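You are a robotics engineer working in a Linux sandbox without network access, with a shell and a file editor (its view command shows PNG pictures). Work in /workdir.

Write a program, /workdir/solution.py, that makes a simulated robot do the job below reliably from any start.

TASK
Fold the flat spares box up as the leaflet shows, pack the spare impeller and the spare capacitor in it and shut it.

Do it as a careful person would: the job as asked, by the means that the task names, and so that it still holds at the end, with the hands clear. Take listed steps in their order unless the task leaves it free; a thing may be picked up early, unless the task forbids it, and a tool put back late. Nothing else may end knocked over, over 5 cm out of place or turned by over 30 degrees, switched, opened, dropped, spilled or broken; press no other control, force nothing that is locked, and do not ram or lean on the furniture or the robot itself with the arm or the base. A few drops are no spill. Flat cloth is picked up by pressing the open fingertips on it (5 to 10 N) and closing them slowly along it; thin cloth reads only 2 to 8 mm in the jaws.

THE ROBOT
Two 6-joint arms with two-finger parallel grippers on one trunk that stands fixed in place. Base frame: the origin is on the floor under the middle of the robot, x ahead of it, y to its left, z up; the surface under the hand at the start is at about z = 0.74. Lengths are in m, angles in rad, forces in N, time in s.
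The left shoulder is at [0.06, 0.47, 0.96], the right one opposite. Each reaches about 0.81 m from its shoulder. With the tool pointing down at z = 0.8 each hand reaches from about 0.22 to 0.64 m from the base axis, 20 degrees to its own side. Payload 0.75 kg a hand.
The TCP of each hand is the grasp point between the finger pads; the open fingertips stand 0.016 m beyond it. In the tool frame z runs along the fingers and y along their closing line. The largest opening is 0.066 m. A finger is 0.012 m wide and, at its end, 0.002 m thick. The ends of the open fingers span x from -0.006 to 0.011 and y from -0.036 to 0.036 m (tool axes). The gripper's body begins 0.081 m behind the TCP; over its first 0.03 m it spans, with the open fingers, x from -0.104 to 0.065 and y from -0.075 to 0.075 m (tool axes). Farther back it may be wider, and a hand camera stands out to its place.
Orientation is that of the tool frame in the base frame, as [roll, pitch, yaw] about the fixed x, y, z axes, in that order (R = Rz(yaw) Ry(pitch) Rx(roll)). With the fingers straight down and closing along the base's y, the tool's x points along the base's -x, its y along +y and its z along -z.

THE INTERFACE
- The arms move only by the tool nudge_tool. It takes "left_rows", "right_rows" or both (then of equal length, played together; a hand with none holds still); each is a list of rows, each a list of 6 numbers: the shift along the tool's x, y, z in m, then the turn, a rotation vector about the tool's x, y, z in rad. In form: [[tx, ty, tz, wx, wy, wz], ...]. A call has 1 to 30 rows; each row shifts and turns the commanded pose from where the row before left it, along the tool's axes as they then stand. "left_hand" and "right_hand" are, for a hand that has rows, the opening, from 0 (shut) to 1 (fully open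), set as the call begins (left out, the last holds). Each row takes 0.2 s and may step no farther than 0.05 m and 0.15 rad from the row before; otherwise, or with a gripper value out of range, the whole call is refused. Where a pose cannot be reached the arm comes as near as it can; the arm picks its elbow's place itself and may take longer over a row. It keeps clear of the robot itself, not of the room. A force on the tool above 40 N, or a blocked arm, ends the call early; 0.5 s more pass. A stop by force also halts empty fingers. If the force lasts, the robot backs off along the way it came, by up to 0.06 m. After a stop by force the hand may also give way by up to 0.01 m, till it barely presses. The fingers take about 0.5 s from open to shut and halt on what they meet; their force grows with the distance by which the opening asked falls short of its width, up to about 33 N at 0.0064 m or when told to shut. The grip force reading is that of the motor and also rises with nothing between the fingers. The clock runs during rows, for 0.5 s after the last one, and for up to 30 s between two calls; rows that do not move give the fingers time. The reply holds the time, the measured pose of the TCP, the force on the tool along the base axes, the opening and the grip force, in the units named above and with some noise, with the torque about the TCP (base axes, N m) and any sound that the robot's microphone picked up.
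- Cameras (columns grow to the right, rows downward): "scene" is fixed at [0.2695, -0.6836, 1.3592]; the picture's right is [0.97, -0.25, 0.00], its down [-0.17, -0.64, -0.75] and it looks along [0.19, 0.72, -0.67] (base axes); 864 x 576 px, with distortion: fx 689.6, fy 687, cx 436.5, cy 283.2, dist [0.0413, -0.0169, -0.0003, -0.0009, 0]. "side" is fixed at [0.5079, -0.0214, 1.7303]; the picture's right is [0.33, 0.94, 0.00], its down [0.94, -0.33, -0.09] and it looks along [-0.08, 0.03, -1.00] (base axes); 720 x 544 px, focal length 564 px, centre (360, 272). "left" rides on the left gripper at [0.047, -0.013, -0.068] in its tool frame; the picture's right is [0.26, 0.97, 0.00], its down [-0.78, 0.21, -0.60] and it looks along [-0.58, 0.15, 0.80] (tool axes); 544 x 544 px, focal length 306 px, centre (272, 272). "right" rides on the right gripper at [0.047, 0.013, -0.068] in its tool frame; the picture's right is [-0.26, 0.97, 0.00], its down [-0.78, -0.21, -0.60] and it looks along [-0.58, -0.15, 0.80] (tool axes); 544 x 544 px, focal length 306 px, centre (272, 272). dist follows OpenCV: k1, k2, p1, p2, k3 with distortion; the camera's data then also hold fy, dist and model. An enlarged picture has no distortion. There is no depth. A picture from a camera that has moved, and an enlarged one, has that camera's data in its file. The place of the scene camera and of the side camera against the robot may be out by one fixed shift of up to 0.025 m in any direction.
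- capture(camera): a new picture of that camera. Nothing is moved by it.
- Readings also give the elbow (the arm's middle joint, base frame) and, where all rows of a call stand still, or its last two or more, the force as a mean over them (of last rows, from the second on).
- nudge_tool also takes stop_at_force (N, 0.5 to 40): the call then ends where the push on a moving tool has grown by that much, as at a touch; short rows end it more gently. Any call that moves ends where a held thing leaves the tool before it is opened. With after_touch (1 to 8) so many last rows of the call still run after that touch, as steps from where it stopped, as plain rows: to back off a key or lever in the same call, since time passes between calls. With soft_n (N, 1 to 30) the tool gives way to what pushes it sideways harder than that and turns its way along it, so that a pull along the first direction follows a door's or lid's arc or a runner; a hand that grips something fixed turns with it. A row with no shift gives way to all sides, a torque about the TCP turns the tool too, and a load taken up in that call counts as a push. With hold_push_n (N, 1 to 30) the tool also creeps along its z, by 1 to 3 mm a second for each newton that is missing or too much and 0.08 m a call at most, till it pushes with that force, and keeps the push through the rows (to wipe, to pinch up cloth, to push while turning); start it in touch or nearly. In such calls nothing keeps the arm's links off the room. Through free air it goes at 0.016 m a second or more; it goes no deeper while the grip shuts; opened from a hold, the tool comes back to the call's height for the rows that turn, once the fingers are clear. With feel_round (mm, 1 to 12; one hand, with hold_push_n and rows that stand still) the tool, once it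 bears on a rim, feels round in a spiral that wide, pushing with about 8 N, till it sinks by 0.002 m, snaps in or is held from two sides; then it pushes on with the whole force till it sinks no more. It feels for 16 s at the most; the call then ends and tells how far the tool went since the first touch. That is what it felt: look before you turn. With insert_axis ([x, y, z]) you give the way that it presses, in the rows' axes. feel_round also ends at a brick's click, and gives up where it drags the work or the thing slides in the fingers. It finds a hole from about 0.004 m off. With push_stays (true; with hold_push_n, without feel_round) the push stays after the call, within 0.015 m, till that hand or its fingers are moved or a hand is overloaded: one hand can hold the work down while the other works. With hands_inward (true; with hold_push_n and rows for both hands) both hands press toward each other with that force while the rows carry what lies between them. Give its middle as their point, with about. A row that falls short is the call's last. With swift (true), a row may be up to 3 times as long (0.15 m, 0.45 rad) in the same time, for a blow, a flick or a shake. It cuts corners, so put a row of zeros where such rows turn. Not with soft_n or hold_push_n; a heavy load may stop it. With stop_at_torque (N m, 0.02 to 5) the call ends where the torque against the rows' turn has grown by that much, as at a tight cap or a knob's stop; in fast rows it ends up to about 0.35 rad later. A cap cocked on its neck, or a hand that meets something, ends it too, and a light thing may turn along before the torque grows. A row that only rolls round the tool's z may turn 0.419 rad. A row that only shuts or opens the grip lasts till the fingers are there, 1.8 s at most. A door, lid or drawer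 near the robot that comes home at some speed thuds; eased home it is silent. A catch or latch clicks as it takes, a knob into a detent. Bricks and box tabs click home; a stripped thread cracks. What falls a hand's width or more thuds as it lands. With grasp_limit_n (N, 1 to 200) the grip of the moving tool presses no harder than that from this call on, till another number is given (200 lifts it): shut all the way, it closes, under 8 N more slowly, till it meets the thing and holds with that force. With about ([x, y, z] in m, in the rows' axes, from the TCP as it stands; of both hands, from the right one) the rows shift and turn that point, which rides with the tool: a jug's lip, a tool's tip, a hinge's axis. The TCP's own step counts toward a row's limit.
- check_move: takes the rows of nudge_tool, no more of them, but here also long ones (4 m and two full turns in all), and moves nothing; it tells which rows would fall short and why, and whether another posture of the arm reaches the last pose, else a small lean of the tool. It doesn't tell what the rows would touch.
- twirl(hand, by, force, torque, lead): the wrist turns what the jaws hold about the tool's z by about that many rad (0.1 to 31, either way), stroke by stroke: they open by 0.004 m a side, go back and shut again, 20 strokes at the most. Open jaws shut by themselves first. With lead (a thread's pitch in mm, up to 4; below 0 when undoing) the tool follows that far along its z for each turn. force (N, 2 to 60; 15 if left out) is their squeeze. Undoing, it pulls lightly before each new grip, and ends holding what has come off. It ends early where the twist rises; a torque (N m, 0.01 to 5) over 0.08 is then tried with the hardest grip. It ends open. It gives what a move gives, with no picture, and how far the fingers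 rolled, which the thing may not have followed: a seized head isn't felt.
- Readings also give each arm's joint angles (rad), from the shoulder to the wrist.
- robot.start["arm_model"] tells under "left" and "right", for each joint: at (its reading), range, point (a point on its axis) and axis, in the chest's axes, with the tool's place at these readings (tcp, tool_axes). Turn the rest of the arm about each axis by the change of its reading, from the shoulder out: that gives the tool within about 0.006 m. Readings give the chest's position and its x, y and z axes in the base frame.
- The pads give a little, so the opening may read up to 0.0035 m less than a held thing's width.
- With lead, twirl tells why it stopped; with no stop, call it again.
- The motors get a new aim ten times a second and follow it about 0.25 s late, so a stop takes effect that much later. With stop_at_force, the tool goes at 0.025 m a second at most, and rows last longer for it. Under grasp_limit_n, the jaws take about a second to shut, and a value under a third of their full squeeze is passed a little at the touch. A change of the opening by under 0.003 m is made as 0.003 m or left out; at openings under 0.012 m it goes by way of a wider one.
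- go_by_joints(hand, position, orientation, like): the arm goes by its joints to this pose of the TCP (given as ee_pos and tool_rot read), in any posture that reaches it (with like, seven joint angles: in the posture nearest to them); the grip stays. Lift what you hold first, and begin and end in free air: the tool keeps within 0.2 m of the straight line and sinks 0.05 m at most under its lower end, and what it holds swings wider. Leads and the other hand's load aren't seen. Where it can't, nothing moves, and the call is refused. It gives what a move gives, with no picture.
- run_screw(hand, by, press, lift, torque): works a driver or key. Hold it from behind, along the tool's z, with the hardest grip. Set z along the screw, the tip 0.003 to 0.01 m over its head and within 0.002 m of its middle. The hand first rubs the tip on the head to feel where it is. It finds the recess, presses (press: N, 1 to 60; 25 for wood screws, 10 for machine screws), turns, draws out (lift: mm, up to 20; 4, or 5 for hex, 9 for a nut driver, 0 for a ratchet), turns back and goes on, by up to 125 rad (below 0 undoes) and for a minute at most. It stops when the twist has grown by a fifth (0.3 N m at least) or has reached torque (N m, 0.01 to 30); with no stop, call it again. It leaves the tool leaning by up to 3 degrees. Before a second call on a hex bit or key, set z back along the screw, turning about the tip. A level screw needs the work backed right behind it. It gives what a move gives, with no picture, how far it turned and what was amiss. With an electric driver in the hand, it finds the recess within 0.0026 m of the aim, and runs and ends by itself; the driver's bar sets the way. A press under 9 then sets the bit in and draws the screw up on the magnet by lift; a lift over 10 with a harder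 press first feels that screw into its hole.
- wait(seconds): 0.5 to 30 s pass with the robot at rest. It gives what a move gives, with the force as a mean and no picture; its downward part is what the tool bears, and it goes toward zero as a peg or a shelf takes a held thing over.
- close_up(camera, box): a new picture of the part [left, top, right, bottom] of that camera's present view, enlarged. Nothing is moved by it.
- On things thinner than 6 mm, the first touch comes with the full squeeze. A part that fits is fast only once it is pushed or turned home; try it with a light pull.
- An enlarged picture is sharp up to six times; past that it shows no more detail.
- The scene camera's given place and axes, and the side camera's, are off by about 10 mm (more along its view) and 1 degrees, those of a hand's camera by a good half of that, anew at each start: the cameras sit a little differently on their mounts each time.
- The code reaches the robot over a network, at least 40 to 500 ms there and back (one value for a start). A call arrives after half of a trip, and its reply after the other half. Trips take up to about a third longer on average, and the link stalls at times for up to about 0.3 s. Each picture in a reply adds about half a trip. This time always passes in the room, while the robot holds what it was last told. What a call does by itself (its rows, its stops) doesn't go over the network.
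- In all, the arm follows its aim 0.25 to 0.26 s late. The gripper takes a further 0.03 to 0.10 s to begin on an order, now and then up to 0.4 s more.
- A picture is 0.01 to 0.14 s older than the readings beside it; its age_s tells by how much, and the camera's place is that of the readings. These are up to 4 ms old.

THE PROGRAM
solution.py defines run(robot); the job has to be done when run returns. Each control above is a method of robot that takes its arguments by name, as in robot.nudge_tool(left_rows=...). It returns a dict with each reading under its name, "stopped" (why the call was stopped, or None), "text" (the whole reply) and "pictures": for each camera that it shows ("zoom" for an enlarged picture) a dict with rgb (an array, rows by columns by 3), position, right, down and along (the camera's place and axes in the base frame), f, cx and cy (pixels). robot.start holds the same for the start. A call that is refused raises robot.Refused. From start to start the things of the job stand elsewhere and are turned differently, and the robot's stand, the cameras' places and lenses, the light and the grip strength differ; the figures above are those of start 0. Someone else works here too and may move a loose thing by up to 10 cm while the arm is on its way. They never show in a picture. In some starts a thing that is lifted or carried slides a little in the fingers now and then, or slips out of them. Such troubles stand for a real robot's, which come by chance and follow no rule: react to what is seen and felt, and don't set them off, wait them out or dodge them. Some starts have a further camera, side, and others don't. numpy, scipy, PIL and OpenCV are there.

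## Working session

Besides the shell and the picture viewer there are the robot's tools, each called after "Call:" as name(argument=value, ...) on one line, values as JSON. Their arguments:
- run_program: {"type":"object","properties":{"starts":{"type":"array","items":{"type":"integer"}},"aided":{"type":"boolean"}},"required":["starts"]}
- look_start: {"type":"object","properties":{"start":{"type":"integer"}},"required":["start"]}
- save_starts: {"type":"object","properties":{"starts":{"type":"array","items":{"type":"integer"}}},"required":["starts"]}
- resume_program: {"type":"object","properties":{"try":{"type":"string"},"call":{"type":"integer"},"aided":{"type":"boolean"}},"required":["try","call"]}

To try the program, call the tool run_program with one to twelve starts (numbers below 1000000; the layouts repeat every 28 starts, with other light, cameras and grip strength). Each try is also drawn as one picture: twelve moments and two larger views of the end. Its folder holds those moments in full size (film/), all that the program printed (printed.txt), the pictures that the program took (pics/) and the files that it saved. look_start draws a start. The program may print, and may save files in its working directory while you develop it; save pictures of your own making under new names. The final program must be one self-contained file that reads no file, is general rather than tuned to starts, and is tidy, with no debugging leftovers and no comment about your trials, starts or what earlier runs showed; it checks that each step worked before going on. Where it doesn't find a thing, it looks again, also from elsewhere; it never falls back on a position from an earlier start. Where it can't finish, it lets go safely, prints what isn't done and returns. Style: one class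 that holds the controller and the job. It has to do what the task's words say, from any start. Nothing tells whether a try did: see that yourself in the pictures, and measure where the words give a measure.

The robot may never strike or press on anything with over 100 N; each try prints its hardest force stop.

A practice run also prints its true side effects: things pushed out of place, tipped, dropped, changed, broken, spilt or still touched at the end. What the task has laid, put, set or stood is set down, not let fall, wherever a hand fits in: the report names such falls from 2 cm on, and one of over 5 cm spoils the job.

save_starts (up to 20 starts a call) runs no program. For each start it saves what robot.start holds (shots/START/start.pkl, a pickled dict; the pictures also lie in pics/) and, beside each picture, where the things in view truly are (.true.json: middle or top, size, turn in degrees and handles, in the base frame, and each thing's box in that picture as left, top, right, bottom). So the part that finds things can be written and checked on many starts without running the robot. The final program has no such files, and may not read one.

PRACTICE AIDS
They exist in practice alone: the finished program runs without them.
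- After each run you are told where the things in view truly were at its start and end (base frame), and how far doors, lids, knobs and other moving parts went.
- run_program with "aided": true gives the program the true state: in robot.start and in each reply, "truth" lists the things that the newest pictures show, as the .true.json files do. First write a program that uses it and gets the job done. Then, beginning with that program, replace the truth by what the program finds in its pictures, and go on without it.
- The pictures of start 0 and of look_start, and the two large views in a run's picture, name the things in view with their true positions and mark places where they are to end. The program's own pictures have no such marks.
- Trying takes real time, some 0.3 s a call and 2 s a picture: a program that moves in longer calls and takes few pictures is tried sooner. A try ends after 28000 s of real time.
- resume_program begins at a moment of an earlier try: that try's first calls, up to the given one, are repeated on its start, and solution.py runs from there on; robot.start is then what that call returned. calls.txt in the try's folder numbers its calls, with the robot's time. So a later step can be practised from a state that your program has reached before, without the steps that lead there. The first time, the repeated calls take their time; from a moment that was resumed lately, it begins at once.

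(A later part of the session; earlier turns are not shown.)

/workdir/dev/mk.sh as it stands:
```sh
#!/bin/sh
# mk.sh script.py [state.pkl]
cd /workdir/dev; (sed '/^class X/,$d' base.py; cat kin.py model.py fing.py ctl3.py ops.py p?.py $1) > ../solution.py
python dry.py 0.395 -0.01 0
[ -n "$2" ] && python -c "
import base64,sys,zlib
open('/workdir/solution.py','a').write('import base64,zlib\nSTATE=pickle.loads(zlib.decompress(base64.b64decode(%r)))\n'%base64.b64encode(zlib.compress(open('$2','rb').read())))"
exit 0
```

```bash
cd /workdir/new; cat f4_tray.py
```

```text
    # ------------------------------------------------------------------ folding the tray

    def place_blank(self, x, y):
        """Drag the blank, with a fingertip of each hand on it, to where both hands reach all of it."""
        spots = {self.front: np.array([0., -100., CARD]), self.rear: np.array([0., 200., CARD])}
        tools = {self.front: down(180, -20), self.rear: down(0, -20)}
        for tries in range(9):
            shift, angle = self.way_to(x, y)
            if np.linalg.norm(shift) < 8 + tries and abs(angle) < 2.5 + tries / 3:
                return
            self.tip = {hand: self.fingertip(x=TIP_X[1]) for hand in HANDS}
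            self.approach({hand: (spots[hand] + 70 * Z, tools[hand]) for hand in HANDS}, {hand: OPEN for hand in HANDS})
            shift, angle = self.way_to(x, y)
            self.move({hand: [(spots[hand] + 11 * Z, tools[hand])] for hand in HANDS}, {hand: 0 for hand in HANDS})
            self.move({hand: [(spots[hand], None, -10 * Z)] for hand in HANDS}, step=4)
            ways = {hand: [shift * k + turn(Z, angle * k) @ spots[hand] for k in (.25, .5, .75, 1)] for hand in HANDS}
            self.move({hand: [(place, None, 7 * unit(way[-1] - spots[hand]) - 14 * Z) for place in way]
                       for hand, way in ways.items()}, step=8)
            self.move({hand: [(way[-1] + 6 * Z, None, (0, 0, 0)), (way[-1] + 70 * Z,)] for hand, way in ways.items()},
                      {hand: 0 for hand in HANDS})
            self.expect(shift, angle)
            self.locate()
        raise RuntimeError('the blank could not be slid into reach')

    def grip_ear_edges(self, side, lean):
        """Take a flat back ear by its long edges: one fingertip outside it, the other in the slit beside it."""
        hand, out, upright, gap = self.rear, side * X, down(0, lean), 42.6

        def at(outside, z, roll=8., force=None):
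            return out * (EAR_EDGE + outside) + (0, 100, z), turn(side * Y, roll) @ upright, force

        for _ in range(4):
            self.tip[hand] = self.fingertip(side * gap / 2, TIP_X[1])
            self.approach({hand: at(6, 70)[:2]}, {hand: gap})
            self.go(hand, at(6, 20))
            self.go(hand, at(6, 8), at(6, 0, force=-2 * Z), step=4)
            z = self.place(hand)[2]
            self.go(hand, at(5, z + .4, force=(0, 0, 0)), at(-3, z + .4), at(-5, z - .5), step=2)
            outside = self.place(hand) @ out - EAR_EDGE
            self.go(hand, at(outside - 1, z, 8, -2 * out - 3 * Z),
                    *[at(outside - 2, z, roll, -2 * out - 7 * Z) for roll in (6, 4, 2, 0, -1)], stay=1)
            self.go(hand, at(outside - 1, z, 0, -7 * Z), gap=0, stay=3)
            if 37 < self.gap(hand) < 43:
                self.tip[hand] = self.fingertip(-side * 21., TIP_X[1])
                return
            self.rise(hand, 60)
        raise RuntimeError('a back ear could not be gripped')

    def start_side(self, side, lean, next_place):
        """Crease a side wall by its ear far enough to get a finger under it, and slide the blank on."""
        hand = self.rear
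        for _ in range(6):
            self.grip_ear_edges(side, lean)
            place, rotation = self.aim(hand)
            hinge = np.array([place[0] - 3.9 * side, 0, CARD / 2])
            if self.go(hand, *[(hinge + turn(-side * Y, a) @ (place + 2 * Z - hinge) + Z * min(a, 10) / 5,
                                turn(-side * Y, a) @ (rotation if a < 3 else down(0, -10)), (0, 0, 0))
                               for a in np.linspace(0, 52, 11)], stay=1):
                self.carry(hand, *next_place)
            place = self.aim(hand)[0]
            self.go(hand, (), (place + 8 * Z,), (place + (-5 * side, 0, 30),), (place + (-5 * side, 0, 70),), gap=52)
            self.angles['side', side] = 22.
            self.locate({('side', side): 10.})
            if self.angles['side', side] > 15:
                return
        raise RuntimeError('a side wall would not lift')

    def overfold(self, hand, hinge, out, upright, width, angle, rolling=0.):
        """Push a raised flap over to this angle and hold it there: it springs back by two fifths."""
        self.tip[hand] = self.fingertip(round(upright[:, 1] @ out) * OPEN / 2, TIP_X[int(upright[2, 0] > 0 or rolling > 0)])
        size = width / 47.5

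        def at(outside, z, roll=0.):
            return hinge + out * outside * size + Z * z * size, turn(np.cross(out, Z), roll * rolling) @ upright

        def missing():
            offset = self.place(hand) - hinge
            return offset[2] - CARD + offset @ out * np.tan(np.radians(180 - angle))

        outside = hinge + out * (width + 6)
        self.swing({hand: (outside + 85 * Z, upright)}, {hand: OPEN})
        self.go(hand, (outside + 30 * Z,), (outside + 6 * Z,))
        self.go(hand, at(44, 6), at(39, 14), at(32, 22, 2), at(23, 28, 4), at(12, 30, 6), at(0, 30, 8),
                at(-22, 31, 10), at(-31, 27, 10), at(-35, 21, 10), at(-38, 18, 10), step=6, stay=1)
        for _ in range(7):
            if missing() < .5:
                break
            self.go(hand, (None, None, self.force[hand] - Z * min(1 + 2 * missing(), 24 - self.push(hand)[2], 7)), stay=6)
        self.call('wait', seconds=4)
        self.go(hand, (*at(-30, 28, 8), (0, 0, 0)), at(-22, 36, 4), at(-5, 55), (hinge + 80 * Z,), step=12)

    def fold_side(self, side):
        """Fold a side wall, whose crease has been started, right over onto the bottom, so that it stays upright."""
        wall, ears = ('side', side), (('front ear', side), ('back ear', side))
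        for more in range(4):
            self.overfold(self.rear, np.array([side * SIDE_X, 55, 0]), side * X, down(0, -20),
                          SIDE_EDGE - SIDE_X, 158 + 2 * more, rolling=1.)
            self.angles.update({wall: 91., **dict.fromkeys(ears, -28.)})
            self.locate({wall: 6., **dict.fromkeys(ears, 10.)}, {wall: 20., **dict.fromkeys(ears, 0.)}, retreat=False)
            if self.angles[wall] > 83:
                return
        raise RuntimeError('a side wall would not stand')

    def fold_sides(self):
        self.place_blank(395, -10)
        self.start_side(FAR, -22, (415, -10))
        self.start_side(NEAR, -10, (372, -18))
        self.park(self.rear)
        self.hold_down(self.front, (0, -50), down(0, 30), 20)
        self.locate(retreat=False)
        for side in (NEAR, FAR):
            self.fold_side(side)
        self.rise(self.front)
        self.locate({name: 6. for name in self.angles})

    def fold_ear(self, hand, name, side, end):
        """Pinch an ear from above and twist it well past square. end is -1 at the front and 1 at the back."""
        hinge = np.array([side * SIDE_X, end * EAR_Y, 35.])
        self.tip[hand] = self.fingertip()

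        def at(angle, upright, above=0.):
            twist = turn(Z, side * end * angle)
            return hinge + twist @ Y * end * 36 + above * Z, twist @ upright

        def roll_needed(upright):
            first = last = self.solve(hand, *at(start, upright))
            for angle in range(0, 161, 20):
                last = self.solve(hand, *at(angle, upright), last)
            return max(abs(first[5]), abs(last[5]))

        start = max(self.angles.get(name, 0.), -21.)
        upright = min((down(0), down(180)), key=roll_needed)
        while start < -10 and abs(self.solve(hand, *at(start, upright))[5]) > 2.93:
            start += 2
        self.swing({hand: at(start, upright, 50)}, {hand: 48})
        self.go(hand, at(start, upright))
        self.go(hand, gap=0, stay=3)
        done = self.holds_card(hand) and self.go(hand, *[at(a, upright) for a in np.linspace(start, 160, 24)[1:]], stay=1)
        if done:
            self.call('wait', seconds=2.5)
            done = self.holds_card(hand) and self.go(hand, *[at(a, upright) for a in np.linspace(160, 92, 10)[1:]])
        place = self.aim(hand)[0]
        self.go(hand, (), (place + 3 * Z,), (place + 25 * Z,), (place + 55 * Z,), gap=26)
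        self.angles[name] = 89. if done else start + 30
        self.locate({name: 6. if done else 30.}, retreat=False)

    def fold_ears(self, hand, end):
        for side in (NEAR, FAR):
            name = ('front ear' if end < 0 else 'back ear', side)
            for _ in range(4):
                self.fold_ear(hand, name, side, end)
                if self.angles[name] > 78:
                    break
            else:
                raise RuntimeError('an ear would not stay folded')

    def fold_front_ears(self):
        self.hold_down(self.rear, (0, 170), down(0, -15), 8)
        self.fold_ears(self.front, -1)
        self.rise(self.rear)
        self.locate()

    def raise_front(self):
        """Lift the blank by a side wall, slide a finger under the front wall's edge and crease that wall upward."""
        hand, holder = self.front, self.rear
        self.tip[holder], self.tip[hand] = self.fingertip(), self.fingertip(-28.)
        wall, upright = np.array([-SIDE_X, 40., 28.]), down(0, -20)
        under, fork = np.array([0., -156., 14.]), turn(X, 52) @ down(90)
        self.approach({holder: (wall + 55 * Z, upright), hand: (under + (0, -50, 25), fork)}, {holder: 44, hand: 56})
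        self.go(holder, (wall, upright))
        self.go(holder, gap=0, stay=3)
        lifted = self.holds_card(holder) and self.move(
            {holder: [(wall + (18, 0, 62), turn(Y, 18) @ upright)], hand: [(under - 45 * Y, fork)]}, step=10)
        if not (lifted and self.go(hand, (under,), step=10) and self.holds_card(holder)):
            self.go(hand, (under + (0, -50, 25),))
            self.rise(holder, 60, gap=44)
            return False
        self.go(holder, (wall, upright), step=10)
        self.go(holder, (), (wall + 5 * Z,), (wall + 60 * Z,), (wall + (60, 30, 80),), gap=40)
        self.hold_down(holder, (0, 30), down(180, 38), 14, look=False)

        def at(angle, radius=76.):
            return np.array([0, FRONT_Y - 1.5, CARD / 2]) + turn(X, -angle) @ Y * -radius, fork

        self.go(hand, *[at(a) for a in (20, 30, 40, 50)], *[at(a, 72) for a in (60, 70, 80, 90, 96)], step=8, stay=1)
        self.call('wait', seconds=5)
        self.go(hand, *[at(a, 72) for a in (80, 65, 50)], (at(50, 72)[0] - 40 * fork[:, 2],))
        self.angles.update(front=51., top=0., inner=0.)
        self.locate({'front': 6., 'top': 3., 'inner': 3.}, {'front': 0.}, retreat=False)
        if self.angles['front'] > 30:
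            return True
        self.rise(holder)
        return False

    def roll_inner_wall(self):
        """Roll the inner wall over the ears with one finger, till both walls lie between the jaws."""
        hand, gap = self.front, 50.
        self.tip[hand] = self.fingertip(gap / 2 + 1)

        def at(front, top, inner, radius, tilt, force=None):
            rotation, shift = fold({'front': front, 'top': top, 'inner': inner})['inner']
            return rotation @ (0, INNER_Y - radius, 0) + shift, turn(X, tilt) @ down(90), force

        if self.angles['top'] < 25:
            self.go(hand, ((0, -175, 95), turn(X, 45) @ down(90)), ((0, -175, 70),), gap=gap)
            self.go(hand, *[at(f, 0, 0, 24, 45) for f in (48, 62, 76, 88)], step=8)
            self.go(hand, at(90, 12, 4, 24, 42, 7 * Y), at(90, 30, 4, 25, 40, 7 * Y - 3 * Z), at(90, 50, 4, 26, 36, 4 * Y - 5 * Z),
                    at(89, 70, 4, 30, 32, Y - 6 * Z), at(89, 90, 4, 34, 26, -6 * Z), step=4)
        else:
            self.swing({hand: ((0, -80, 110), turn(X, 26) @ down(90))}, {hand: gap})
            self.go(hand, ((0, -80, 62),), ((0, -62, 58),), at(89, 90, 0, 34, 26, 2 * Y - 3 * Z), step=6)
        self.go(hand, at(89, 92, 20, 36, 18, -2 * Y - 6 * Z), at(89, 92, 40, 37, 8, -4 * Y - 4 * Z),
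                at(89, 92, 52, 39, 2, -4 * Y - 3 * Z), step=4)
        self.tip[hand] = self.fingertip(18.)
        self.go(hand, at(89, 92, 60, 38.5, 0, -4 * Y - Z), at(89, 92, 67, 38, 0, -4 * Y), gap=34, step=3)
        self.tip[hand] = self.fingertip()
        self.go(hand, ((0, -67.5, 12.5), None, (0, 0, 0)), gap=0, step=5, stay=2)

    def seat_tabs(self):
        """Squeeze the two walls together, then ease the grip and slide down, so that the tabs drop into their slots."""
        hand = self.front
        self.rise(self.rear)
        self.park(self.rear)
        for _ in range(15):
            self.go(hand, ((0, FRONT_Y - 1 + self.gap(hand) / 2, 12.5), None, 2 * Z), gap=0, stay=5)
            if self.gap(hand) < 9.5:
                break
        self.expect((self.place(hand) - (0, WALL_Y, 0)) * (X + Y), 0)
        self.go(hand, (self.place(hand), None, (0, 0, 0)))
        self.carry(hand, 385, 0)
        place = self.place(hand)
        self.go(hand, (place, None, -6 * Z), stay=2)
        self.go(hand, (place - 6 * Z, None, -14 * Z), gap=5, step=1, stay=2)
        self.go(hand, gap=8.3, stay=5)
        self.go(hand, (None, None, (0, 0, 0)), (place,), (place + 55 * Z,), gap=24)
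        self.angles.update(front=89.5, top=80., inner=99.)
        self.locate(otherwise=FRONT_SPRUNG)

    def press_tabs_home(self):
        hand, top = self.front, np.array([0, WALL_Y, WALL_TOP])
        self.tip[hand] = self.fingertip()
        self.approach({hand: (top + 40 * Z, down(180))}, {hand: OPEN})
        self.go(hand, (top + 9 * Z,))
        self.go(hand, (top, None, -3 * Z), step=3)
        self.go(hand, (None, None, -14 * Z), stay=4)
        self.go(hand, (None, None, -24 * Z), stay=4)
        self.rise(hand, 40)
        self.angles.update(top=89.6, inner=89.6)

    def fold_front_wall(self):
        if not any(self.raise_front() for _ in range(5)):
            raise RuntimeError('the front wall would not lift')
        for _ in range(3):
            self.roll_inner_wall()
            self.seat_tabs()
            if self.angles['front'] > 80:
                self.press_tabs_home()
                return
            self.hold_down(self.rear, (0, 30), down(180, 38), 14)
        raise RuntimeError('the tabs would not catch in their slots')
```

```bash
cd /workdir/new; cat f6_spares.py; cat dv0.py dv1.py mk.sh x7.py
```

```text
    # ------------------------------------------------------------------ the spares

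    def bench_map(self, view, height):
        """A view laid on a level plane over the bench, one pixel to the mm, its rows along x."""
        place, axes = self.camera(view)
        points = np.stack(np.meshgrid(*map(np.arange, *BENCH), [self.table + height], indexing='ij'), -1)[:, :, 0]
        return cv2.remap(cv2.GaussianBlur(view['rgb'].astype('f4'), (0, 0), .8),
                         project(view, (points - place) @ axes).astype('f4'), None, cv2.INTER_LINEAR)

    def dark_things(self, view, heights):
        """The outlines of the dark, colourless things that stand free and fill their footprint between two heights."""
        colours, upper = (self.bench_map(view, height) for height in heights)
        lights = colours.max(2), upper.max(2)
        seen = np.r_[lights[0][lights[0] > 0], 1.]
        level = np.median(seen[seen > .55 * np.percentile(seen, 90)])
        around = cv2.morphologyEx(cv2.blur(lights[0], (5, 5)), cv2.MORPH_CLOSE, np.ones((121, 121), 'u1'))
        for share in (.6, .52, .68):
            dark = [cv2.morphologyEx((light < share * np.clip(around, .8 * level, 1.2 * level)).astype('u1'),
                                     cv2.MORPH_CLOSE, np.ones((5, 5), 'u1')) for light in lights]
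            labels = cv2.connectedComponents(cv2.morphologyEx(dark[0], cv2.MORPH_OPEN, np.ones((5, 5), 'u1')))[1]
            solid = cv2.morphologyEx(dark[0] & dark[1], cv2.MORPH_OPEN, np.ones((3, 3), 'u1'))
            for contour in cv2.findContours(solid, cv2.RETR_LIST, cv2.CHAIN_APPROX_NONE)[0]:
                if not 300 < cv2.contourArea(contour) < 9000:
                    continue
                blob = cv2.drawContours(0 * solid, [contour], 0, 1, -1) > 0
                whole = labels == np.sort(labels[blob])[blob.sum() // 2]
                if whole.sum() < 1.6 * blob.sum() + 1200:
                    ring = (cv2.dilate(whole.astype('u1'), np.ones((13, 13), 'u1')) > 0) & ~whole
                    ratio = (np.median(colours[blob], 0) + 8) / (np.median(colours[ring], 0) + 8)
                    if ratio[0] < 1.1 * ratio[2] and ratio[0] < .72:
                        yield contour

    def brass_bush(self, view, near):
        """The pixel of the bench map, close to a given one, with the bright ring on the impeller's dark hub."""
        radii = np.hypot(*np.mgrid[-16:17, -16:17])
        ring, hub = (radii > 4) & (radii < 8), (radii > 10) & (radii < 16)
        match = cv2.filter2D(np.log(self.bench_map(view, 26.)[..., 0] + 20), -1, ring / ring.sum() - hub / hub.sum())
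        rows, columns = np.indices(match.shape)
        match[np.hypot(columns - near[0], rows - near[1]) > 18] = 0
        return np.unravel_index(match.argmax(), match.shape)[::-1] if match.max() > .3 else near

    def spot(self, view, name):
        """The place of a spare on the bench and the heading of its short side, or None if it is not seen."""
        spare = SPARES[name]
        for contour in self.dark_things(view, spare.heights):
            middle, reach = cv2.minEnclosingCircle(contour)
            if spare.areas[0] < cv2.contourArea(contour) < spare.areas[1] and -11 < reach - spare.radius < 6:
                centre, size, angle = cv2.minAreaRect(contour)
                middle = centre if name == 'capacitor' else self.brass_bush(view, middle)
                return np.r_[BENCH[0] + middle[::-1], self.table], 90 * (size[0] < size[1]) - angle
        return None

    @staticmethod
    def hand_for(place):
        return 'left' if place[1] > 0 else 'right'

    def stand_aside(self, *hands):
        """Bring the hands, by default both, up to their own sides, one after the other."""
        for hand in hands or HANDS:
            if np.abs(self.joints[hand] - self.posture(*ASIDE)).max() > .01:
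                self.swing_joints({hand: self.posture(*ASIDE)}, {hand: OPEN})

    def look_down(self, place, height, attempt):
        """A view from straight over a place on the bench, or as near as an arm gets; each attempt turns it anew."""
        hand = self.hand_for(place)
        if np.linalg.norm(self.aim(hand)[0][:2] - self.from_bench(place, np.eye(3))[0][:2]) > 130:
            self.stand_aside(hand)
        self.stand_aside(HANDS[hand == 'left'])
        side = 1 if hand == 'right' else -1
        outward = unit((place - SHOULDER * (1, side, 1)) * (X + Y))
        rotation = down(np.degrees(np.arctan2(outward[1], outward[0])) - 90 + side * (-35, 35, -70, 70)[attempt % 4], 20)
        self.tip[hand] = self.fingertip()
        above = place - rotation @ (-15, 0, height)
        for offset in sorted(range(-300, 200, 15), key=abs):
            goal = self.from_bench(above + offset * outward, rotation)
            if self.reaches(hand, *goal):
                self.swing({hand: goal}, {hand: OPEN})
                break
        return self.as_view(hand, self.call('capture', camera=hand)['pictures'][hand])

    def find(self, name):
        """Look for a spare where it was last seen, then all over the bench, and measure it from close by."""
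        first = 1 if name == 'impeller' else -1
        lookouts = [(np.array([x, y * side, self.table]), 250) for x, y in LOOKOUTS for side in (first, -first)]
        if name in self.last_seen:
            lookouts = [(self.last_seen[name], height) for height in (150, 250, 250)] + lookouts
        for attempt, (place, height) in enumerate(lookouts):
            found = self.spot(self.look_down(place, height, attempt), name)
            for closer in range(4 if found else 0):
                if found and height < 200 and np.linalg.norm(found[0] - place) < 20:
                    self.last_seen[name] = found[0]
                    return found
                place, height = found[0] if found else place, 150
                found = self.spot(self.look_down(place, height, closer), name)
        raise RuntimeError(f'the {name} was not found')

    def in_tray(self, place):
        return (np.abs(self.from_bench(place, np.eye(3))[0][:2]) < (SIDE_X, BACK_Y)).all()

    def choose_grip(self, name, hand, place, heading):
        """The tool's rotation and the jaws' opening for a spare: upright if it can be, off the leaflet and the walls."""
        grips = [(heading + k * 90, 44 + 16 * (k % 2), 3 * (k % 2)) for k in range(4)]
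        if name == 'impeller':
            grips = [(angle, 50, 0) for angle in range(0, 360, 30)]
        choices, walled = [], self.in_tray(place)
        for (angle, gap, cost), lean in product(grips, (0,) if walled else (0, -15, -28, -40, 15, 28, 40)):
            tip, rotation = self.from_bench(place + SPARES[name].depth * Z, down(angle, lean))
            if self.reaches(hand, tip, rotation) and self.reaches(hand, tip + 50 * Z, rotation):
                bracket = (place + down(angle, lean) @ (-104, 0, -97))[0]
                cost += abs(lean) / 10 + max(bracket - 630, 0) / 10 + abs(self.solve(hand, tip, rotation)[5]) / 3
                cost += walled * max(0, *(np.abs(tip) + np.abs(rotation) @ (17, gap / 2 + 20, 0))[:2] - (92, 68))
                choices.append((cost, rotation, gap))
        if not choices:
            raise RuntimeError(f'the {name} lies out of reach')
        return min(choices, key=lambda choice: choice[0])[1:]

    def holds(self, hand, name):
        """Whether the jaws are on the spare; it is noted as being where the hand is."""
        self.last_seen[name] = (self.origin + self.axes @ self.place(hand)) * (X + Y) + self.table * Z
        return SPARES[name].widths[0] < self.gap(hand) < SPARES[name].widths[1]

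    def let_go(self, hand):
        place = self.aim(hand)[0]
        self.go(hand, (place, None, (0, 0, 0)), gap=min(max(self.gap(hand) + 14, 40), OPEN), stay=2)
        self.go(hand, (place + 20 * Z,), (place * (X + Y) + Z * max(place[2] + 25, 90),))

    def pick(self, name, place, heading):
        """Grip a spare and lift it just off the bench. Returns the hand that has it, or None."""
        hand, depth = self.hand_for(place), SPARES[name].depth
        rotation, gap = self.choose_grip(name, hand, place, heading)
        spot = self.from_bench(place, rotation)[0]
        self.swing({hand: (spot + 75 * Z, rotation)}, {hand: gap})
        self.go(hand, (spot + 36 * Z,))
        self.go(hand, (spot + depth * Z,), step=3, stop_at_force=14)
        if self.place(hand)[2] < depth + 5:
            self.go(hand, gap=0, stay=3)
            if self.holds(hand, name) and self.go(hand, (spot + (depth + 14) * Z,), step=5) and self.holds(hand, name):
                return hand
        self.let_go(hand)
        return None

    def convey(self, hand, goal, turns):
        """Carry what the hand holds level to a place, with the least of these turns that the arm can make."""
        place, rotation = self.aim(hand)
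        for angle in sorted(turns, key=abs):
            parts = np.linspace(0, 1, 3 + int(max(abs(angle) / 20, np.linalg.norm(goal - place) / 40)))[1:]
            way = [(place + (goal - place) * (k, k, 0), turn(Z, angle * k) @ rotation) for k in parts]
            if all(self.reaches(hand, *pose) for pose in way):
                return self.go(hand, *way)
        return False

    def set_down(self, hand, name, floor):
        """Lower a spare onto a floor at this height and let go. Returns whether it was held to the last."""
        place = self.aim(hand)[0] * (X + Y) + (floor + SPARES[name].depth) * Z
        self.go(hand, (place + 10 * Z,), step=10)
        self.go(hand, (place, None, -2 * Z), step=2, stop_at_force=14)
        held = self.holds(hand, name)
        self.let_go(hand)
        return held

    def clear_of_box(self, place, margin):
        offsets = edges(self.angles)[0] - self.from_bench(place, np.eye(3))[0]
        return np.hypot(offsets[:, 0], offsets[:, 1]).min() > margin

    def put_aside(self, hand, name):
        """Set the spare in the hand down at that hand's end of the bench."""
        places = [np.array([510., y if hand == 'left' else -y, self.table]) for y in (430, 460, 490, 520, 550)]
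        place = next((place for place in places if self.clear_of_box(place, SPARES[name].radius + 50)), places[-1])
        arrived = self.convey(hand, self.from_bench(place, np.eye(3))[0], range(-150, 151, 30))
        return self.set_down(hand, name, 0.) and arrived

    def make_room(self):
        """Move the spares that lie where the blank will be worked on."""
        for name, spare in SPARES.items():
            for _ in range(6):
                place, heading = self.find(name)
                x, y, _ = self.handed @ place
                if not (-300 < y + spare.radius and y - spare.radius < 350 and x - spare.radius < 590):
                    if self.clear_of_box(place, spare.radius + 25):
                        break
                hand = self.pick(name, place, heading)
                if hand and self.put_aside(hand, name):
                    break
            else:
                raise RuntimeError(f'the {name} could not be moved out of the way')
        self.stand_aside()

    def lies_at(self, slot):
        """Whether something other than card shows at this place in the tray."""
        place = self.origin + self.axes @ slot
        colours = self.bench_map(self.look_down(place, 150, 0), 18.) + 8
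        warmth, (x, y) = np.log(colours[..., 0] / colours[..., 2]), (place[:2] - BENCH[0]).astype(int)
        card = np.percentile(warmth[x - 60:x + 60, y - 60:y + 60], 80)
        return np.percentile(warmth[x - 15:x + 16, y - 15:y + 16], 30) < card - CARD_STEP / 2

    def carry_in(self, hand, name, slot):
        """Bring the spare in the hand over the side wall to its slot, low as long as can be. Returns whether it got there."""
        spare, tip = SPARES[name], self.aim(hand)[0]

        def square_turns():
            closing = self.aim(hand)[1][:, 1]
            return 90 - np.degrees(np.arctan2(closing[1], closing[0])) + 180 * np.arange(-2, 2)

        if not self.in_tray(self.last_seen[name]):
            other, side = HANDS[hand == 'left'], 1 if hand == self.front else -1
            self.swing({other: ((-270 * side, -30, 170), down(90 * side, -10))})
            self.locate(retreat=False)
            tip = side * (SIDE_X + spare.radius + 18) * X
            if not self.convey(hand, tip, square_turns()):
                return False
        return self.go(hand, (tip * (X + Y) + (WALL_TOP + 11 + spare.depth) * Z,)) and self.convey(hand, slot, square_turns())

    def pack(self, name, end):
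        """Set a spare down in the open tray, toward this end of it."""
        slot = end * SPARES[name].slot * X
        for _ in range(8):
            place, heading = self.find(name)
            if np.linalg.norm(self.from_bench(place, np.eye(3))[0] - slot) < 12:
                return
            hand = self.pick(name, place, heading)
            if not hand:
                continue
            if abs(self.aim(hand)[1][2, 0]) > .1:
                self.put_aside(hand, name)
            elif self.carry_in(hand, name, slot):
                if self.set_down(hand, name, CARD) and self.lies_at(slot):
                    return
            elif self.holds(hand, name):
                self.set_down(hand, name, 0.)
            else:
                self.let_go(hand)
        raise RuntimeError(f'the {name} could not be packed')

    def pack_spares(self):
        """With the lid turned away from the robot, each hand reaches the tray from its own side."""
        self.shift_tray(370, 0, -90)
        end = 1 if self.hand_for(self.last_seen['impeller']) == self.front else -1
        self.pack('impeller', end)
        self.pack('capacitor', -end)
        self.stand_aside()
# ---------------------------------------------------------------- development overlay
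import pickle,copy,sys
from PIL import Image
QLO=np.array([-3.054,-1.815,0.035,-3.054,-1.833,-3.054]); QHI=np.array([3.054,1.222,3.107,3.054,2.199,3.054])
BOXES={'rail':(-28,22,-75,75,-108,-78),'motor':(-45,25,-40,40,-150,-90),'brk':(-105,-30,-23,23,-140,-81),'cam':(25,64,-29,4,-100,-54),'wrist':(-22,22,-35,35,-220,-140)}
def _pts(b):
    lo,hi=np.array(b[::2],float),np.array(b[1::2],float); g=[np.linspace(l,u,max(2,int((u-l)/14)+1)) for l,u in zip(lo,hi)]
    G=np.stack(np.meshgrid(*g),-1).reshape(-1,3); return G[((G==lo)|(G==hi)).any(1)]
BP={k:_pts(b) for k,b in BOXES.items()}
def body(h,q,g):
    p,R=forward(h,q); w=p-R@Z*HAND; e=SHOULDER+about_z(q[0])@about_y(q[1]+CRANK)@Z*UPPER_ARM; e=MIRROR@e if h=='left' else e
    R=R@MIRROR if h=='right' else R; P={k:v@R.T+p for k,v in BP.items()}
    F=[(xx,s*(g/2+yy),16-d) for s in (1,-1) for d in np.linspace(0,60,9) for xx in (8.3+.21*d,-1.5-.35*d) for yy in (.09*d,2.3+min(.42*d,22))]
    P['fing']=np.array(F)@R.T+p
    u=unit(e-w); a=unit(np.cross(u,Z)); b=np.cross(u,a)
    P['arm']=np.array([w+u*d+a*i+b*j for d in range(0,300,25) for i in(-22,22) for j in(-22,22)])
    return P,p,R
def sdf(P,b):
    lo,hi=np.array(b[::2]),np.array(b[1::2]); d=np.maximum(lo-P,P-hi); return (np.linalg.norm(np.maximum(d,0),axis=1)+np.minimum(d.max(1),0)).min()
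def wrist_reach(q): p,R=forward('right',q); return np.linalg.norm(p-R@Z*HAND-SHOULDER)
TRUE={'front wall':'front','wall top':'top','inner wall':'inner','back wall':'back','lid':'lid','lid flap':'flap'}
for _w,_k in (('right',1),('left',-1)): TRUE.update({_w+' side':('side',_k),_w+' front ear':('front ear',_k),_w+' back ear':('back ear',_k),_w+' lid wing':('wing',_k)})
def short(n): return n if isinstance(n,str) else {'side':'side','front ear':'ear','back ear':'rear','wing':'wing'}[n[0]]+'-+'[n[1]>0]
LOG=open('log.txt','w'); DRY=False; STATE=None
def log(*a): print(*a,file=LOG,flush=True)
I=lambda v:','.join(str(int(round(e))) for e in v)
class Dev(BoxPacker):
    calls=0; quiet=False
    def __init__(s,robot,state=None):
        super().__init__(robot); s.truth={}; s.oldA={}; s.oldP=''; s.grip={h:66 for h in HANDS}; s.first=robot.start['pictures']; s.note(robot.start)
        if state: s.__dict__.update(state); robot.start['pictures']=s.first; s.quiet=s.keep_views=False
    def note(s,r):
        for t in r.get('truth',[]) or []: s.truth[t['name'].replace('flat spares box','').strip()]=t
    def call(s,name,**kw):
        s.calls+=1; r=super().call(name,**kw); s.note(r)
        if r.get('stopped'): log('STOP',r['stopped'][:150])
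        if name in('nudge_tool','wait'):
            ex=[l[:200] for l in r['text'].split('\n') if l and not l.startswith(('left_','right_','left joints','right joints','chest','clock','stops so','stopped in'))]
            if ex: log('   TEXT',ex)
        return r
    def mark(s,name):
        if DRY: return
        d={k:v for k,v in s.__dict__.items() if k not in('robot','reply')}; d['calls']=s.calls
        d['first']={c:{**p,'rgb':np.zeros((*p['rgb'].shape[:2],0),'u1')} for c,p in s.first.items()}
        pickle.dump(d,open(f'state_{name}.pkl','wb')); log('MARK',name,s.calls)
    def trueA(s):
        f=lambda n:n if isinstance(n,str) or s.front=='right' else (n[0],-n[1])
        return {f(TRUE[k]):v['now'] for k,v in s.truth.items() if k in TRUE}
    def info(s):
        if '' not in s.truth: return ''
        t=s.truth['']; A=s.trueA(); ch={k:v for k,v in A.items() if abs(v-s.oldA.get(k,0))>1.5}; s.oldA.update(ch)
        now=f"@{I(np.array(t['centre'])*1000)} {t['yaw']:.0f} {t['tilt']} rel {I((s.axes.T@(np.array(t['centre'])*1000-s.origin))[:2])}"; old=s.oldP; s.oldP=now
        return '| '+' '.join(f'{short(k)}={v:.0f}' for k,v in ch.items())+(' '+now if now!=old else '')
    def where(s):
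        f=sys._getframe(2)
        while f.f_code.co_name in('go','move','swing','swing_joints','follow','track','track_either','locate'): f=f.f_back
        return f.f_code.co_name[:11]+':'+str(f.f_lineno-f.f_code.co_firstlineno)
    def follow(s,paths,gaps,**kw):
        s.grip.update(gaps); tag=s.where()
        if DRY: s.clear({h:[q for q,_ in v] for h,v in paths.items()},tag)
        ok=super().follow(paths,gaps,**kw)
        if not DRY and not s.quiet and not tag.startswith(('find_bl','survey','approach','park','look_d','stand_a')):
            for h in paths: p=s.place(h); log(f"{tag} {h[0]} {I(p)} e{I(p-s.aim(h)[0])} F{I(s.push(h))} g{s.gap(h):.1f}/{s.reply[h+'_finger_force']:.0f}",s.info())
        return ok
    def track(s,views,creases,reach):
        o,A=s.origin.copy(),dict(s.angles); ok=super().track(views,creases,reach); T=s.trueA()
        e=f"err {I(s.origin[:2]-np.array(s.truth['']['centre'][:2])*1000)} {(np.degrees(np.arctan2(s.axes[0,1],s.axes[1,1]))+s.truth['']['yaw']+180)%360-180:.1f}" if '' in s.truth else ''
        log('  see',s.where(),s.calls,'ok' if ok else 'FAIL',' '.join(f"{v['fitted']}/{v['tested']}" for v in views),'moved',I((s.origin-o)[:2]),e,' '.join(f'{short(k)}={s.angles.get(k,0):.0f}({T.get(k,np.nan):.0f})' for k,v in creases.items() if v>2.5 or abs(s.angles.get(k,0)-T.get(k,s.angles.get(k,0)))>4),s.info())
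        if not ok or getattr(s,'keep_views',False): pickle.dump((views,o,s.axes,A,s.rig,creases,T),open(f'see{s.calls:03d}.pkl','wb'))
        return ok
    def calibrate(s,views,reach):
        ok=super().calibrate(views,reach); log('calib',ok,' '.join(f"{v['fitted']}/{v['tested']}" for v in views),I(s.origin),s.info(),'slack',round(max(np.linalg.norm(v['slack'][3:]) for v in views),1))
        if not ok: pickle.dump((views,s.origin,s.axes,{},s.rig,{},{}),open(f'see{s.calls:03d}.pkl','wb'))
        return ok
    def as_view(s,*a): return None if DRY else super().as_view(*a)
    def locate(s,*a,**k): return True if DRY else super().locate(*a,**k)
    def gap(s,h): return {'holds':35,'let_go':35,'grip_ear_edges':40,'grip_front_wall':8,'seat_tabs':8}.get(sys._getframe(1).f_code.co_name,2) if DRY else super().gap(h)
    def press(s,*a):
        if not DRY: super().press(*a)
    def snapshot(s,name,P=(0,-60,30),half=120,cam='scene'):
        if DRY: return
        if cam in HANDS: Image.fromarray(s.call('capture',camera=cam)['pictures'][cam]['rgb']).save(name+'.png'); return
        v=s.as_view(cam,s.first[cam]); R,t=s.to_camera(v); c=R@P+t; u=project(v,c); k=v['f']*half/c[2]; Hh,W=v['rgb'].shape[:2]
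        Image.fromarray(s.call('close_up',camera=cam,box=[int(max(0,u[0]-k*1.4)),int(max(0,u[1]-k)),int(min(W,u[0]+k*1.4)),int(min(Hh,u[1]+k))])['pictures']['zoom']['rgb']).save(name+'.png')
    def clear(s,qs,tag):
        n=max(len(v) for v in qs.values()); worst={}
        def low(k,d,lim):
            if d<lim and d<worst.get(k,99): worst[k]=d
        T=fold(s.angles)
        for k in sorted({*range(0,n,2),n-1}):
            Bd={h:body(h,qs[h][k] if h in qs else s.joints[h],s.grip[h]) for h in HANDS}
            for h,g in (HANDS,HANDS[::-1]):
                _,p,R=Bd[g]
                for a,P in Bd[h][0].items():
                    L=(P-p)@R
                    if np.linalg.norm(L,axis=1).min()<260:
                        for b,box in BOXES.items(): low(f'{h[0]}.{a}-{b}',sdf(L,box),14)
                    if h in qs:
                        low(f'{h[0]}.{a}-plate',sdf(P,(-500,165,-600,600,0,830)),14); low(f'{h[0]}.{a}-leaflet',sdf(P-np.outer(P[:,2]-740,[.35,0,0]),(615,900,-300,300,0,1000)),5)
                        if a!='fing':
                            low(f'{h[0]}.{a}-table',P[:,2].min()-740,10); Lb=(P-s.origin)@s.axes
                            if Lb[:,2].min()<280:
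                                for nm,(Q,t) in T.items():
                                    if t.any(): pl=PANELS[nm][3]; low(f'{h[0]}.{a}-{nm}',sdf((Lb-t)@Q,(pl[:,0].min(),pl[:,0].max(),pl[:,1].min(),pl[:,1].max(),0,3)),8)
                        elif tag.startswith(('find','appr','park','surv')): low(f'{h[0]}.fing-table',P[:,2].min()-740,25)
                if h in qs:
                    q=qs[h][k]; low(h[0]+'.reach',606-wrist_reach(q),14); low(h[0]+'.q5',np.degrees(abs(q[4])),17); low(h[0]+'.limit',np.degrees(min((q-QLO).min(),(QHI-q).min())),5)
        if worst: log('   !!',tag,' '.join(f'{k}={v:.0f}' for k,v in sorted(worst.items(),key=lambda e:e[1])[:4]))
    def spares(s): return ' '.join(f"{n[6:9]}@{I(np.array(t['centre'])*1000)}/{t['yaw']:.0f}/{t['tilt']}" for n,t in s.truth.items() if n.startswith('spare '))
    def spot(s,v,n):
        if DRY: return s.last_seen.get(n,DRYSPOT[n]),23.
        r=super().spot(v,n); log('  spot',s.calls,n[:3],r and (I(r[0][:2]),round(r[1])),s.spares()); return r
    def lies_at(s,slot):
        r=DRY or super().lies_at(slot); log('  lies',r,s.spares()); return r
    def withdraw(s): log('GIVE UP',repr(sys.exc_info()[1])); super().withdraw()
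DRYSPOT={'impeller':np.array([534,-287,740.]),'capacitor':np.array([410,256,740.])}
def _wrap(n):
    f=getattr(BoxPacker,n)
    def g(s,*a):
        import time; t=time.process_time(); r=f(s,*a); log('DONE',n,round(s.reply['clock']),'cpu',round(time.process_time()-t)); s.mark(n); return r
    setattr(Dev,n,g)
for _n in 'find_blank make_room fold_sides fold_front_ears fold_front_wall fold_back_ears fold_wings_and_flap raise_back_wall pack_spares shut_lid'.split(): _wrap(_n)
STEPS='find_blank make_room fold_sides fold_front_ears fold_front_wall fold_back_ears fold_wings_and_flap raise_back_wall pack_spares shut_lid'.split()
def run_from(robot,first=None,last=None):
    s=Dev(robot,STATE); i=STEPS.index(first) if first else 0; j=STEPS.index(last) if last else 99
    for k,n in enumerate(STEPS):
        if k<i or k>j: setattr(Dev,n,lambda s:None)
    s.run(); s.snapshot('end',(0,0,30),170); log(s.info(),s.spares())
#!/bin/sh
# mk.sh script.py [state.pkl]
cd /workdir/new; cat f[0-8]_*.py dv0.py dv1.py $1 > ../solution.py
[ -n "$2" ] && python -c "
import base64,sys,zlib
open('/workdir/solution.py','a').write('import base64,zlib\nSTATE=pickle.loads(zlib.decompress(base64.b64decode(%r)))\n'%base64.b64encode(zlib.compress(open('$2','rb').read())))"
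python dry.py 2>&1 | tail -${N:-14}
def run(robot):
    s=Dev(robot,STATE); s.shift_tray(395,-80)
    p0=Dev.press; n=[0]
    def press(s,h,f):
        p0(s,h,f); n[0]+=1
        if n[0]==2: s.snapshot('p0',(0,-60,45),50); s.snapshot('p1',cam=h); s.snapshot('p2',(0,-60,45),50,'side' if 'side' in s.cameras else 'scene'); s.mark('pressed')
    Dev.press=press
    s.tuck_lid_in(); s.mark('tucked'); h=s.front; s.tip[h]=s.fingertip()
    s.approach({h:((0,-50,90),down(180))},{h:OPEN})
    s.go(h,((0,-50,64),))
    for z in (58,55,52,50,48): s.go(h,((0,-50,z),None,-3*Z),step=2,stay=2); log(s.trueA().get('lid'),s.trueA().get('back'))
    s.rise(h,60); s.snapshot('p3',(0,0,40),100); log(s.trueA().get('lid'),s.trueA().get('back'))
```

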